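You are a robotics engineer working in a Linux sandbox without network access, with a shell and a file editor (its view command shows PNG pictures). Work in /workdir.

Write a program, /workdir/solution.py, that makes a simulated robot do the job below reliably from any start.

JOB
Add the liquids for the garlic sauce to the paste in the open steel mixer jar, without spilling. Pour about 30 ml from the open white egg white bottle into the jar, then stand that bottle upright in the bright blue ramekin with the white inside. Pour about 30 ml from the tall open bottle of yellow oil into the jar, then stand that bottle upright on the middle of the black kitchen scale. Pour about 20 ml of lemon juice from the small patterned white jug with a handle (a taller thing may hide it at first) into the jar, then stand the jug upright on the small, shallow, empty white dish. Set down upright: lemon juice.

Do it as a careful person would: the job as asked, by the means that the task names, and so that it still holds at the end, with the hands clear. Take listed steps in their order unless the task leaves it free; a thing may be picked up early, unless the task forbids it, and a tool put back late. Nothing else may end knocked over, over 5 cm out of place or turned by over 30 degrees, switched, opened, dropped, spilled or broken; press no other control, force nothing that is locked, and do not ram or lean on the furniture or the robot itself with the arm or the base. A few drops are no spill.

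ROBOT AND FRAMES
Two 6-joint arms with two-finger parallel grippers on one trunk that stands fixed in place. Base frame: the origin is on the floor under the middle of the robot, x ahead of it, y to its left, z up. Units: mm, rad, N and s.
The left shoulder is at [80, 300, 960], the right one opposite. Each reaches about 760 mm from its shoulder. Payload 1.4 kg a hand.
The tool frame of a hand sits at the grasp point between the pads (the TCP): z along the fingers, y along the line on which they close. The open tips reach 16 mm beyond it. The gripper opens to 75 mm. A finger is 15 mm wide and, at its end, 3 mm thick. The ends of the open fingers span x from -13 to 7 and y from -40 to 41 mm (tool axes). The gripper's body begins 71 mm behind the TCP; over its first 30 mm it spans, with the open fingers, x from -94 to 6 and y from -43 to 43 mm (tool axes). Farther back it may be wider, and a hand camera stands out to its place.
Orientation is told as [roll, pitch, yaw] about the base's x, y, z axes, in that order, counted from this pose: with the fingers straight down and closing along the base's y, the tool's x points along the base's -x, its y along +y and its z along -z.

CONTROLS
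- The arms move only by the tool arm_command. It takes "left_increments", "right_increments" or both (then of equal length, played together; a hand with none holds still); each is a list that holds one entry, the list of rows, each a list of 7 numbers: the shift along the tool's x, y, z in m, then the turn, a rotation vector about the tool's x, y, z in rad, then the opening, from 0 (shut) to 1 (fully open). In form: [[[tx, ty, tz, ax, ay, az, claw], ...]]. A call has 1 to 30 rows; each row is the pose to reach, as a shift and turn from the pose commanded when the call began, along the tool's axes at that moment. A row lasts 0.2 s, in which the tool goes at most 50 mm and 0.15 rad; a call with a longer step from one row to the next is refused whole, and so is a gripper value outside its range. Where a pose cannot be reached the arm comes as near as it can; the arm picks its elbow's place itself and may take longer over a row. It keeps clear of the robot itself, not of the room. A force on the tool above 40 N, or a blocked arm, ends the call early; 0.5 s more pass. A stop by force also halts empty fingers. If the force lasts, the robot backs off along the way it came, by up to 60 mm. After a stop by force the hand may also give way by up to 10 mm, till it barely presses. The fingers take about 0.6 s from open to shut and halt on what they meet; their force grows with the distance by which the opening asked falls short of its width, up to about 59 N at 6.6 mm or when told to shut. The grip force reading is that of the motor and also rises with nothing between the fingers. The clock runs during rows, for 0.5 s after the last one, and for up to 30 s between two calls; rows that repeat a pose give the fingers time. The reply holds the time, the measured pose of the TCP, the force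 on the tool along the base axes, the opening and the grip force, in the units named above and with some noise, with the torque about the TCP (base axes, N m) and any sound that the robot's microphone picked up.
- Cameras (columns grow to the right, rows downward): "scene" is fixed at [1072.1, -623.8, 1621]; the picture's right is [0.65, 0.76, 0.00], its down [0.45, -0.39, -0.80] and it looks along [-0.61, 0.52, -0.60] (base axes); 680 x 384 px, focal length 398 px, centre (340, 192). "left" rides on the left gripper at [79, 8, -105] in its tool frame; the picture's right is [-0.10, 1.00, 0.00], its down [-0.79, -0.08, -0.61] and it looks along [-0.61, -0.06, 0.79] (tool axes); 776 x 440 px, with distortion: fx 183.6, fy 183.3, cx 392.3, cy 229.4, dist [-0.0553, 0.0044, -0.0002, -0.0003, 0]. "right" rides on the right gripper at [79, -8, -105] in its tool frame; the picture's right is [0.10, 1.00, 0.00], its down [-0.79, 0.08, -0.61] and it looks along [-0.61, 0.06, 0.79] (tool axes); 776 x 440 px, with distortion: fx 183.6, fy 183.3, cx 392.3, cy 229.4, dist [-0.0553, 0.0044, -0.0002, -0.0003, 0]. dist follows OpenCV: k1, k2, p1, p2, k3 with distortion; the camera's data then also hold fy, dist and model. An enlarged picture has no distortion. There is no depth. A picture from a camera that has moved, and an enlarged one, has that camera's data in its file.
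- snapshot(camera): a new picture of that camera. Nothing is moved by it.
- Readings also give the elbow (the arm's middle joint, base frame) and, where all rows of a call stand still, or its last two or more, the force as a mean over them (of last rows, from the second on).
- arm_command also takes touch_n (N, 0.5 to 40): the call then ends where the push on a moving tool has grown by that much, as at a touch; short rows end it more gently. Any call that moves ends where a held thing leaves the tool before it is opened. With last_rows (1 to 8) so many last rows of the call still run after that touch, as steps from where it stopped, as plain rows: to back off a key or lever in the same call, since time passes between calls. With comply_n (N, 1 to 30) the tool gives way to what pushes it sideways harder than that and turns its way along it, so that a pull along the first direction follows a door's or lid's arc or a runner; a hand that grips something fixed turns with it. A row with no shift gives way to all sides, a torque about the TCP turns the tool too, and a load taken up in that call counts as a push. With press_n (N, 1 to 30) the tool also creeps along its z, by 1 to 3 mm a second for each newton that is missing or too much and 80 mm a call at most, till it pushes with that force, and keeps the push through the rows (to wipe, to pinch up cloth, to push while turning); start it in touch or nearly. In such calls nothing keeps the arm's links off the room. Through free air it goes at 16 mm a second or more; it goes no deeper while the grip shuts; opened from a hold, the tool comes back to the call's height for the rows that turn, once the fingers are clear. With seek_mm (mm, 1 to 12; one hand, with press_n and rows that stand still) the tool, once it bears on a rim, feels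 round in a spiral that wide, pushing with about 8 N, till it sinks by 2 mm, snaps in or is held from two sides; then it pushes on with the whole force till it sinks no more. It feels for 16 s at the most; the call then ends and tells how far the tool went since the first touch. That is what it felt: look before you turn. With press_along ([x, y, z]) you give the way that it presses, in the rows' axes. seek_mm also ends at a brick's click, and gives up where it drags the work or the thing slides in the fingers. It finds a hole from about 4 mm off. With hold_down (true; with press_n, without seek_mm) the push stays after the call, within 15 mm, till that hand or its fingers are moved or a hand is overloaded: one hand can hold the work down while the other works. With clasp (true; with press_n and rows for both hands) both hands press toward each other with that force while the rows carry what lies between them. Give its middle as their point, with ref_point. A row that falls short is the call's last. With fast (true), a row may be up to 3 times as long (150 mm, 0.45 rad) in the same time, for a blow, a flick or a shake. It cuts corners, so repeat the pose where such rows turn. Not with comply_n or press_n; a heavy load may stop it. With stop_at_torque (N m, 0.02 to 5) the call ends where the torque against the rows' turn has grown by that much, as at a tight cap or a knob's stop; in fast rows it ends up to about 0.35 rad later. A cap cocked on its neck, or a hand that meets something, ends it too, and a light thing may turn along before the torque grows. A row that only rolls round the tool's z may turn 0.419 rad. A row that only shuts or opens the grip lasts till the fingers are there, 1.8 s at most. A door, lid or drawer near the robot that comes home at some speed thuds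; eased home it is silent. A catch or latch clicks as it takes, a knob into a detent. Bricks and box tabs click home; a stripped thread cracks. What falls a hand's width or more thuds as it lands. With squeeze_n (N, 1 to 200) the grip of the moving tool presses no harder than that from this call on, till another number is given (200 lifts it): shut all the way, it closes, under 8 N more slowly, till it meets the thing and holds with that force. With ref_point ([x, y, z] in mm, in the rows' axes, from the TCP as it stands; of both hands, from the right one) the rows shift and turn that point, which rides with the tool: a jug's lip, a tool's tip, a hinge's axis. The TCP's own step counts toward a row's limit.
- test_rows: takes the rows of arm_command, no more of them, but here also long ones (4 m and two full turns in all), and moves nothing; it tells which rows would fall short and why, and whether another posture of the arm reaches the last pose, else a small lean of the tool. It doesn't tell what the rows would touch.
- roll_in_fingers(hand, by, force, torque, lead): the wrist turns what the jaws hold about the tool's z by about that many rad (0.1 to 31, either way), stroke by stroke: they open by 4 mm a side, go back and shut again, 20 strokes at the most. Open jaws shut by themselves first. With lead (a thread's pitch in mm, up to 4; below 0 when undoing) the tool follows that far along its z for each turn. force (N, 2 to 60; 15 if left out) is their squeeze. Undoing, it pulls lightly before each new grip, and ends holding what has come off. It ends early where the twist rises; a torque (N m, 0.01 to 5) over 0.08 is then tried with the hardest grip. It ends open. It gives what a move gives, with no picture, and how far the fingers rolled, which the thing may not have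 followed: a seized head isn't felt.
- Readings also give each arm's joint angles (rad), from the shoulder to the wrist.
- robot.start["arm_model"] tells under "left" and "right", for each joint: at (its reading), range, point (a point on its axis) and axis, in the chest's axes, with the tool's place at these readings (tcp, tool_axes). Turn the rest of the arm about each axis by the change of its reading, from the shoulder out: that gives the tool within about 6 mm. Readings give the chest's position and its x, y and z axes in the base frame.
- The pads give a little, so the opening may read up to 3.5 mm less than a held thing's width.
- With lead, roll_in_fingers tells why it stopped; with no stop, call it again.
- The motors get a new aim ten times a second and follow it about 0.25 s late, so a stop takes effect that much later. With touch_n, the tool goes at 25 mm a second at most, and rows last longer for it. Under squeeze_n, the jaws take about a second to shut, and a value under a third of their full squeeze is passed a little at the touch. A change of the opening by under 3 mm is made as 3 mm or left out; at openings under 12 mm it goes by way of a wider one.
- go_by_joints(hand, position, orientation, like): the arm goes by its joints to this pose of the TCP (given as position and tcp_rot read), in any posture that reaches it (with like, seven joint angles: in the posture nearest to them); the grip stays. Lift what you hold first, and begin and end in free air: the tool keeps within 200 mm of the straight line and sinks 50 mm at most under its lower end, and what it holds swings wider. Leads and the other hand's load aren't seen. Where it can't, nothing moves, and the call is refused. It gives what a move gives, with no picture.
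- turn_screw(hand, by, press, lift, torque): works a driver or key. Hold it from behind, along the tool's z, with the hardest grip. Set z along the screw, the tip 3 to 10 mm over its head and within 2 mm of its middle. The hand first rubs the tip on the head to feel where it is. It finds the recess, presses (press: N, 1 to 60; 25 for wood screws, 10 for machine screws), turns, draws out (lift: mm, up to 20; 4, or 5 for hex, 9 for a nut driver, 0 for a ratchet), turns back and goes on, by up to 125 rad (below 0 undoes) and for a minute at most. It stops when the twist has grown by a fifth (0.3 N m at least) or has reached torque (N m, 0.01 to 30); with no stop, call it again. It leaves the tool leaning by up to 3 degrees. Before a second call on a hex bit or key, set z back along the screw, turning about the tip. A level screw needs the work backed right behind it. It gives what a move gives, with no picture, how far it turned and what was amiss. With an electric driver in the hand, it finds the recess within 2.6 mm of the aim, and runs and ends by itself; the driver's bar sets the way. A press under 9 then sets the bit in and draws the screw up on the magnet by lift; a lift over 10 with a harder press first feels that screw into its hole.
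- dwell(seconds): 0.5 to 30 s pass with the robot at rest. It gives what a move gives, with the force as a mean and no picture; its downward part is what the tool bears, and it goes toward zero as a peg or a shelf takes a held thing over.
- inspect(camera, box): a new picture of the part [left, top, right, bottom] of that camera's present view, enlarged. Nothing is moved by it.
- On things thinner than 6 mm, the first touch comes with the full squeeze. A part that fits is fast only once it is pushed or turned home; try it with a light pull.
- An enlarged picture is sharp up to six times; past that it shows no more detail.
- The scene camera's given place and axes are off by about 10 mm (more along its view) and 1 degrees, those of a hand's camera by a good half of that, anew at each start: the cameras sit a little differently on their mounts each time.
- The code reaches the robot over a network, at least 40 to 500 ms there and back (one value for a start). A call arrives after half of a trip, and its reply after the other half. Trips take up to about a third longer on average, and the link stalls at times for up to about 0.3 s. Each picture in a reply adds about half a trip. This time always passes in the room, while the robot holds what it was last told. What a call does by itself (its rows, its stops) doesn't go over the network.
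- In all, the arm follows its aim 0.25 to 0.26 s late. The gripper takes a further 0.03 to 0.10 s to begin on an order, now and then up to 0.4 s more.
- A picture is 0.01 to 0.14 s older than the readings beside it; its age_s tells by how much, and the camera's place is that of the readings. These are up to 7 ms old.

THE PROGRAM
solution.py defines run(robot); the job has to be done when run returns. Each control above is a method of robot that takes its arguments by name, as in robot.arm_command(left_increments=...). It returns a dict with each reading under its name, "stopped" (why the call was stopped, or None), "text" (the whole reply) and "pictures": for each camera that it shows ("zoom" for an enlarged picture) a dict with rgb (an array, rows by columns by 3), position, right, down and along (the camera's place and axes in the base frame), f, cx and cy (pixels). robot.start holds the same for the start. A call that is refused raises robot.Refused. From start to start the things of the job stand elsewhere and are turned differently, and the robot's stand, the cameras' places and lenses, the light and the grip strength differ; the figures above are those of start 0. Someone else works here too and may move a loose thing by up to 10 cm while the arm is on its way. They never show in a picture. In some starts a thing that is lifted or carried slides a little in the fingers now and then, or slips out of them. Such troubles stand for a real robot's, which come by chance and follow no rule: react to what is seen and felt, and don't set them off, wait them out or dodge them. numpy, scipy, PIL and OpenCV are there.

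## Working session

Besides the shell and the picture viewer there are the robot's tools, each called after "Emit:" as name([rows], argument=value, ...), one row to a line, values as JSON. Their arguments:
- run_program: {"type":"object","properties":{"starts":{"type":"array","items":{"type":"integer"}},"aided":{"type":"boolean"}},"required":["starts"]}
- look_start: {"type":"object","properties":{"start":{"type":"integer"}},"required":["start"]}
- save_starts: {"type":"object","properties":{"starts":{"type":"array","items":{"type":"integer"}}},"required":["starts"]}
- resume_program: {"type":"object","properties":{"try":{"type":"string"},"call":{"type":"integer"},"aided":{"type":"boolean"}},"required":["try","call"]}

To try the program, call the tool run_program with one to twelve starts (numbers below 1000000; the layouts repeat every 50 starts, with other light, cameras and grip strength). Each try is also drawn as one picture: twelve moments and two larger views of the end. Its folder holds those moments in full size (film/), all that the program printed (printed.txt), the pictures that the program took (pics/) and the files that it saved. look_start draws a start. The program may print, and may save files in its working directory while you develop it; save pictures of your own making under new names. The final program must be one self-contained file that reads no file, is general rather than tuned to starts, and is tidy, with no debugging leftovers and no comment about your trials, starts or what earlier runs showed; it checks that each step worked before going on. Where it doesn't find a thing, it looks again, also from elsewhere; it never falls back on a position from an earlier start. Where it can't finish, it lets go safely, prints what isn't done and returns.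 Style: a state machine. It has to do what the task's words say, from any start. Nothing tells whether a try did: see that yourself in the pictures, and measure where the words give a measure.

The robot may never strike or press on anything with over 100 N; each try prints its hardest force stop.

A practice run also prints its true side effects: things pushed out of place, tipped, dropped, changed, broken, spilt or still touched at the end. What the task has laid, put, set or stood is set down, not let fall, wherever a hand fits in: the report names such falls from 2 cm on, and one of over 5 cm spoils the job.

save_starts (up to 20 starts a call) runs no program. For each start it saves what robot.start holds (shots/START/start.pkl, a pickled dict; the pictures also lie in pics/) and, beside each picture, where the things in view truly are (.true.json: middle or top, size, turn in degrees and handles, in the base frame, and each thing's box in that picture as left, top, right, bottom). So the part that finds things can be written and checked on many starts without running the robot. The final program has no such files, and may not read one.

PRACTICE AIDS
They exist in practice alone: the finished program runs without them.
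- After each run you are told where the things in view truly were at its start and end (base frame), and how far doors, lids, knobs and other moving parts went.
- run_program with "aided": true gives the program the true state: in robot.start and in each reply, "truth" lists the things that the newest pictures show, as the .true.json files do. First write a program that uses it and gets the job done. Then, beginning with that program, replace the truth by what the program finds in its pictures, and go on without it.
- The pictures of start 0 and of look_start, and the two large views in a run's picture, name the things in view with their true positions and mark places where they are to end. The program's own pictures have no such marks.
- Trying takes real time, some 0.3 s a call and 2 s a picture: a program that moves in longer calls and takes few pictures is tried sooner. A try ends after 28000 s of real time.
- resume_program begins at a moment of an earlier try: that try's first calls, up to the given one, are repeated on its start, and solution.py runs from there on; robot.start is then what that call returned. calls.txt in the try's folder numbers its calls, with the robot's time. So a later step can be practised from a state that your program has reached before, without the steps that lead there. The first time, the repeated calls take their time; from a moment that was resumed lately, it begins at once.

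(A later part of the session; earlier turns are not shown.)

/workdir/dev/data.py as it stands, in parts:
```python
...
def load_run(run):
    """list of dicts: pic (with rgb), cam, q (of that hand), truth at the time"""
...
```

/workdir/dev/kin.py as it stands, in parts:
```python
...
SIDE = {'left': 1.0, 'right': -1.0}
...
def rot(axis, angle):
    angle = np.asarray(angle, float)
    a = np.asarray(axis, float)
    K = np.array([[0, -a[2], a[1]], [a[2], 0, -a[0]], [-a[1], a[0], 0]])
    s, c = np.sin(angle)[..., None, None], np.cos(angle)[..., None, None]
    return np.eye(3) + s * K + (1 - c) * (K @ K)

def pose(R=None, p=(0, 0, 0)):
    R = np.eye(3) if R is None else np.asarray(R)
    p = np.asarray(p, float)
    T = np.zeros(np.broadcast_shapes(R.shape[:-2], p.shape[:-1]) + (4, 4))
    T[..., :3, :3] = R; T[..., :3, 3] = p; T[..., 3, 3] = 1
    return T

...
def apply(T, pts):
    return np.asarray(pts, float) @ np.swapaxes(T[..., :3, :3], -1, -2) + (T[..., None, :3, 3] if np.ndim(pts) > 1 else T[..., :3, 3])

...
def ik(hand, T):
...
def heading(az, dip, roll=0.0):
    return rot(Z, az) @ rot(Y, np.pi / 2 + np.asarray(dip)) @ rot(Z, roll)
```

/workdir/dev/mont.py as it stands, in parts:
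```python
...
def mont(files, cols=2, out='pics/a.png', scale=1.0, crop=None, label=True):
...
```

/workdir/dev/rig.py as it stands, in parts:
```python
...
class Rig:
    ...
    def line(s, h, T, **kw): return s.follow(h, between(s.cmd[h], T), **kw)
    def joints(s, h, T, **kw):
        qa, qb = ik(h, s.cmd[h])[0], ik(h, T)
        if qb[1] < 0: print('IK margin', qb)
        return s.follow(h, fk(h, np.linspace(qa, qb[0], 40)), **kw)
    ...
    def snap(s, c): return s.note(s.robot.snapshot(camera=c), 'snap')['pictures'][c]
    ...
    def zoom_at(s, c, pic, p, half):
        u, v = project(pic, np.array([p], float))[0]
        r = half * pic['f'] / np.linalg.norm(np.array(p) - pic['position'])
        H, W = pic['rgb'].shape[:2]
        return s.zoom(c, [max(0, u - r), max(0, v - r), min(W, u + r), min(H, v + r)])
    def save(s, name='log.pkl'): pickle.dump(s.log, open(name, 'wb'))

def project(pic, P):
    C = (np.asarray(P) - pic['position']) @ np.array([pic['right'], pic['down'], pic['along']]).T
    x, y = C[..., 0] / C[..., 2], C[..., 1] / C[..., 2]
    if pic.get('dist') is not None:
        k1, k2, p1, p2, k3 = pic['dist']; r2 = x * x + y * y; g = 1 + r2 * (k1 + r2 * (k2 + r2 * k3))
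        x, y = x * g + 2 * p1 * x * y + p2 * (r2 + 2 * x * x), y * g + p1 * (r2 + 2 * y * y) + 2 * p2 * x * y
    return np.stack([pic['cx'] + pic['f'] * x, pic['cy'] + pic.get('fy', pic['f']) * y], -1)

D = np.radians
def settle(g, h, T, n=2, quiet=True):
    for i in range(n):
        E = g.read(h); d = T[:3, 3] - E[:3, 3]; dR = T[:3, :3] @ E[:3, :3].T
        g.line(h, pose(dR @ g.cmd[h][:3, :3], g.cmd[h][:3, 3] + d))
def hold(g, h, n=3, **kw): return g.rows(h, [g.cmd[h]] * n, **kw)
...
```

View /workdir/pics/a.png

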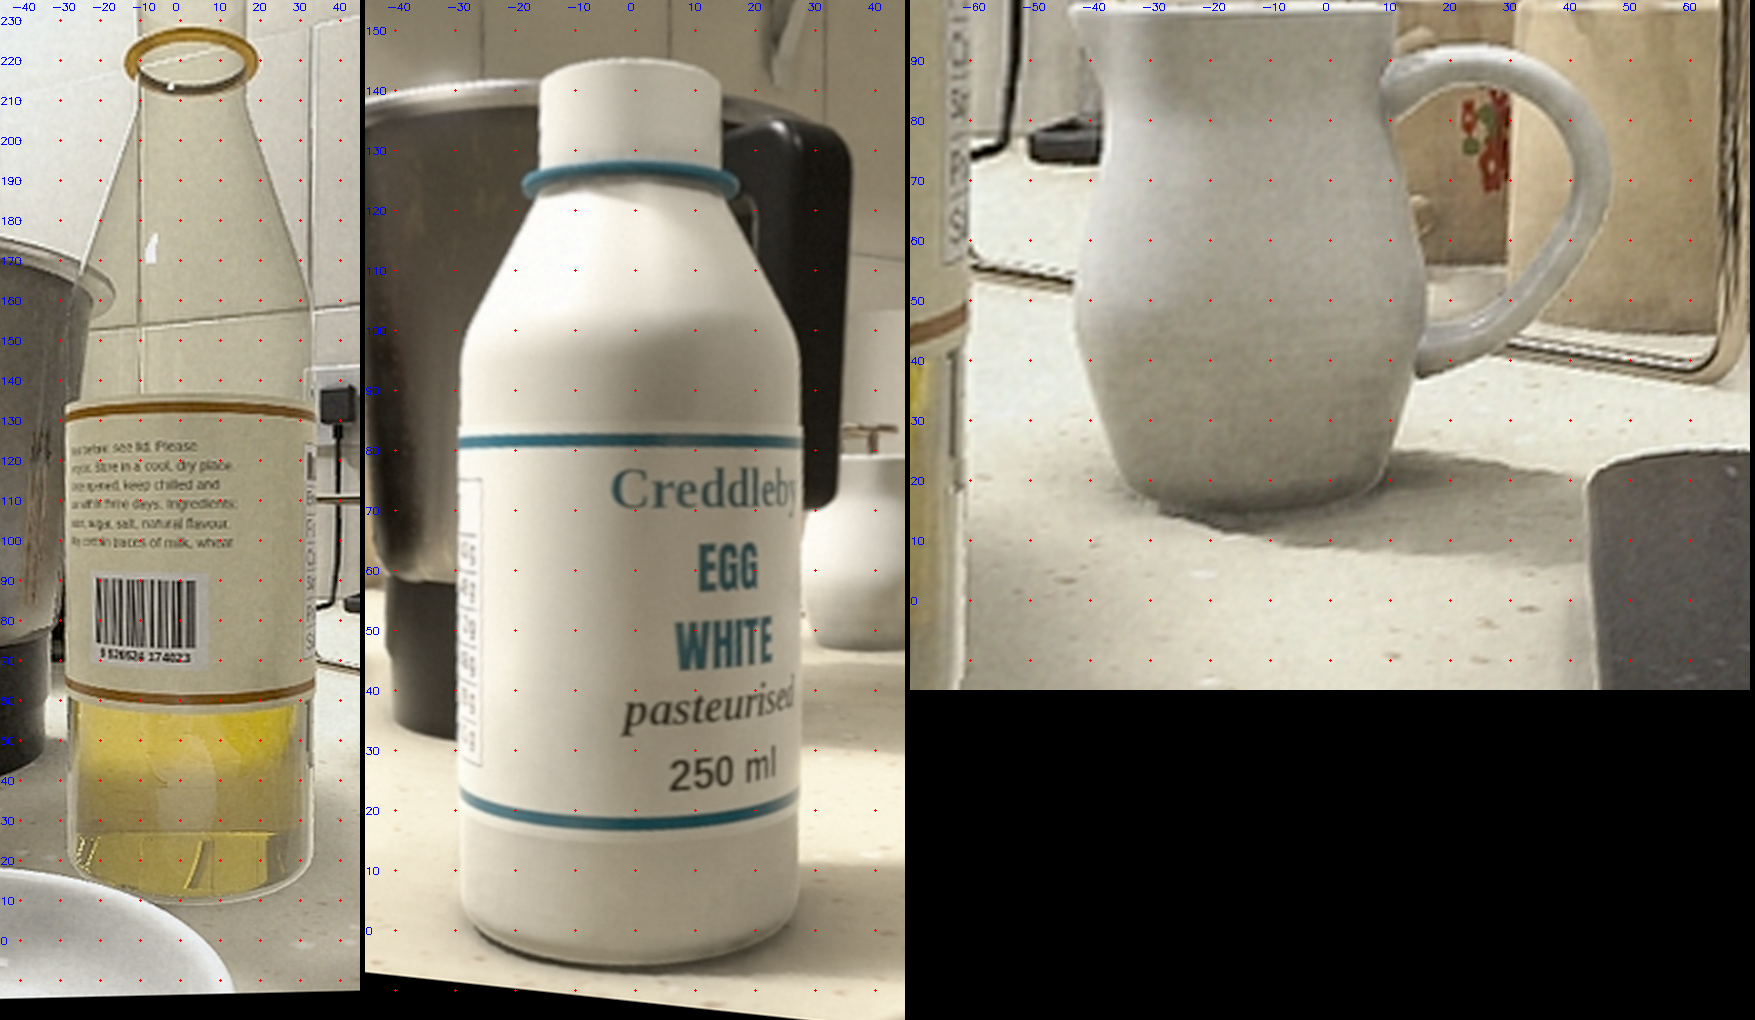

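View /workdir/pics/b.png

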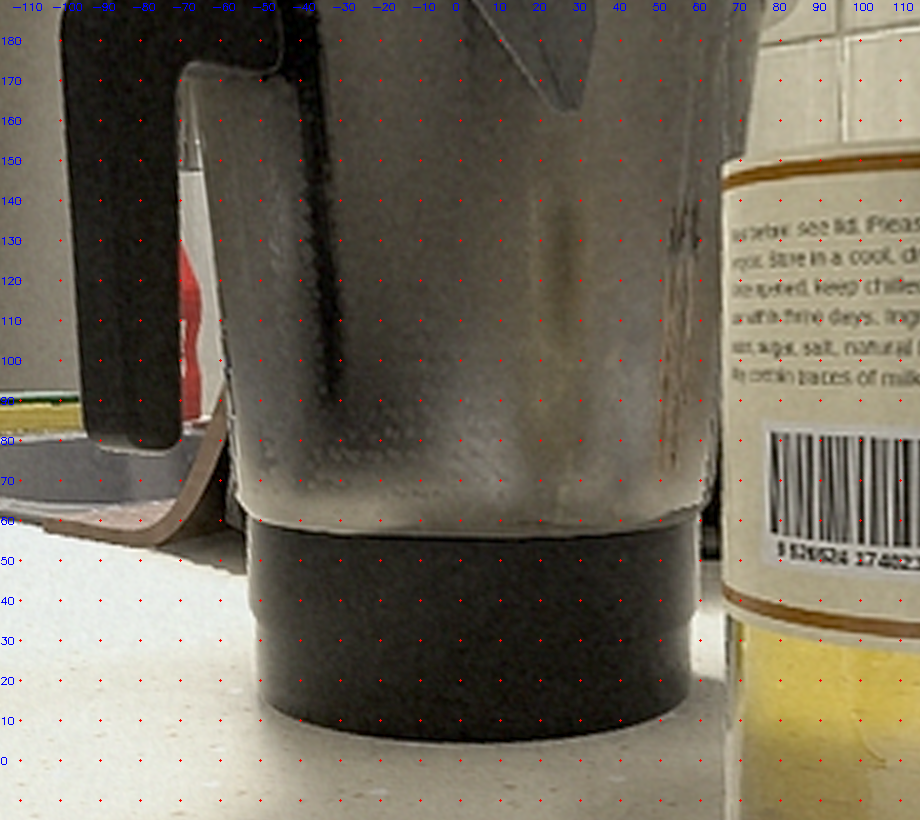

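```bash
cd /workdir; cp solution.py dev/run014.py; cat > solution.py <<'E'
import sys, os, time; sys.path.insert(0, '/workdir/dev')
from rig import *
def run(robot):
    g = Rig(robot); h='right'; sc=robot.start['pictures']['scene']
    for k in SIDE: g.line(k,pose(heading(0,D(70)),[min(g.cmd[k][0,3],330),g.cmd[k][1,3],1080]))
    p=np.array([450,-300,1250.]); d=sc['position']-p; d/=np.linalg.norm(d)
    for axis in (X,-X,Y,Z):
        R0=Rot.align_vectors([d],[axis])[0].as_matrix()
        Ts=pose(rot(d,np.linspace(0,6.28,72))@R0,p)@pose(None,[30,0,70])
        q,m=ik(h,Ts); m=np.where(Ts[:,2,3]>1150,m,-9); i=np.argmax(m); print(axis,m[i],q[i])
        if m[i]<0: continue
        g.joints(h,Ts[i],speed=250,turn=0.7); settle(g,h,Ts[i],1)
        g.zoom_at('scene',sc,p,190); g.snap(h)
    hold(g,h,5,grip=56/75); g.zoom_at('scene',sc,p,190); g.snap(h)
    g.save()
E
```

```text
(no output)
```

Emit:
run_program(starts=[0])

```text
start 0: the program ran to its end; ended at 33 s after 21 calls; force stops 0; side effects: none; picture: runs/015_start0/film.png
truly, at the start (base frame, mm): egg white bottle middle [506.0, 76.0, 969.0], turned -94.0 degrees; steel mixer jar middle [654.0, -20.0, 986.0], turned -180.0 degrees; ramekin middle [509.0, 238.0, 923.0], turned 171.0 degrees; oil bottle middle [620.0, -162.0, 1009.0], turned 151.0 degrees; kitchen scale pan top [598.0, -350.0, 918.0], turned -90.0 degrees; lemon juice jug middle [730.0, -225.0, 940.0], turned -90.0 degrees; dip dish middle [494.0, -175.0, 913.0], turned -171.0 degrees; kitchen scale tare button middle [494.0, -405.0, 919.0], slid to -0.0 (shut 0.0, open 2.0); kitchen scale middle [580.0, -350.0, 909.0], turned -90.0 degrees; egg white bottle cap middle [550.0, 350.0, 908.0], turned -90.0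 degrees; lid clip middle [510.0, 591.0, 918.0], turned to 0.0 degrees (shut 0.0, open 95.0); top drawer middle [689.0, -58.0, 779.0], slid to 0.0 (shut 0.0, open 475.0); lid clip middle [636.0, 534.0, 918.0], turned to 0.0 degrees (shut 0.0, open 95.0); salt pot middle [750.0, -515.0, 920.0], turned -90.0 degrees; domed lid middle [590.0, 600.0, 950.0], turned -90.0 degrees; small feed cap middle [590.0, 600.0, 1004.0], turned -90.0 degrees
truly, at the end (base frame, mm): egg white bottle middle [506.0, 76.0, 969.0], turned -94.0 degrees; steel mixer jar middle [654.0, -20.0, 986.0], turned -180.0 degrees; ramekin middle [509.0, 238.0, 923.0], turned 171.0 degrees; oil bottle middle [620.0, -162.0, 1009.0], turned 151.0 degrees; kitchen scale pan top [598.0, -350.0, 918.0], turned -90.0 degrees; lemon juice jug middle [730.0, -225.0, 940.0], turned -90.0 degrees; dip dish middle [494.0, -175.0, 913.0], turned -171.0 degrees; egg white bottle cap middle [550.0, 350.0, 908.0], turned -90.0 degrees; kitchen scale middle [580.0, -350.0, 909.0], turned -90.0 degrees; kitchen scale tare button middle [494.0, -405.0, 919.0], slid to -0.0 (shut 0.0, open 2.0); lid clip middle [510.0, 591.0, 918.0], turned to 0.0 degrees (shut 0.0, open 95.0); small feed cap middle [590.0, 600.0, 1004.0], turned -90.0 degrees; salt pot middle [750.0, -515.0, 920.0], turned -90.0 degrees; lid clip middle [636.0, 534.0, 918.0], turned to 0.0 degrees (shut 0.0, open 95.0); domed lid middle [590.0, 600.0, 950.0], turned -90.0 degrees
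truly, parts that move: kitchen scale tare button slides from 0 (shut) to 2 (open) mm: -0 at the start, -0 to -0 on the way, -0 at the end; lid clip turns from 0 (shut) to 95 (open) degrees: 0 at the start, 0 to 0 on the way, 0 at the end; top drawer slides from 0 (shut) to 475 (open) mm: 0 at the start, 0 to 0 on the way, 0 at the end; lid clip turns from 0 (shut) to 95 (open) degrees: 0 at the start, 0 to 0 on the way, 0 at the end
[1. 0. 0.] 0.1913188410013368 [-0.235  0.128  1.873 -1.243  0.226 -1.266]
[-1. -0. -0.] 0.5241064821652941 [-0.21   0.219  1.069  1.012  0.63   0.412]
[0. 1. 0.] 0.15478628448530252 [-0.159  0.232  0.964  1.257  1.02   1.904]
[0. 0. 1.] 0.5390206712632337 [ 0.122 -0.081  2.078 -0.997  2.095  0.078]
```

```bash
cd /workdir; cat > dev/t_grip.py <<'E'
from t_manh import *
from mont import mont
D_=load_run('runs/015_start0'); ims=[]
Q=Rot.from_rotvec(np.radians([-1.18,0.2,0.65])).as_matrix()
for o,(e1,e2,off) in zip([D_[0],D_[2],D_[4],D_[6],D_[8]],[(Z,Y,[0,0,0]),(Z,Y,[-44,0,0]),(Z,X,[0,0,0]),(Y,X,[0,0,-70]),(Y,X,[0,0,-70])]):
    p=dict(o['pic'])
    for k in('right','down','along'): p[k]=Q@p[k]
    q=np.delete(o['last']['right_joint angles'],2)+np.radians([-.22,1,1,1.96,-.28,2.95]); T=fk('right',q)
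    s=2.5; A=(-260,40) if e1 is Z else (-120,120); B=(-130,130)
    a,b=np.meshgrid(np.arange(*A,1/s),np.arange(*B,1/s))
    uv=project(p,apply(T,(off+a[...,None]*e1+b[...,None]*e2).reshape(-1,3))).reshape(a.shape+(2,)).astype(np.float32)
    im=cv2.remap(p['rgb'][...,::-1].copy(),uv[...,0],uv[...,1],cv2.INTER_CUBIC); im=(255*(im/255.)**0.6).astype(np.uint8)
    for x in range(A[0],A[1],20):
        for z in range(-120,130,20): cv2.circle(im,(int((x-A[0])*s),int((z-B[0])*s)),2,(0,0,255) if x and z else (0,255,0),-1)
        cv2.putText(im,str(x),(int((x-A[0])*s)-8,10),0,0.35,(255,0,0),1)
    for z in range(-120,130,20): cv2.putText(im,str(z),(0,int((z-B[0])*s)+4),0,0.35,(255,0,0),1)
    ims.append(im)
mont(ims[:4],2)
E
python3 dev/t_grip.py
```

```text
(no output)
```

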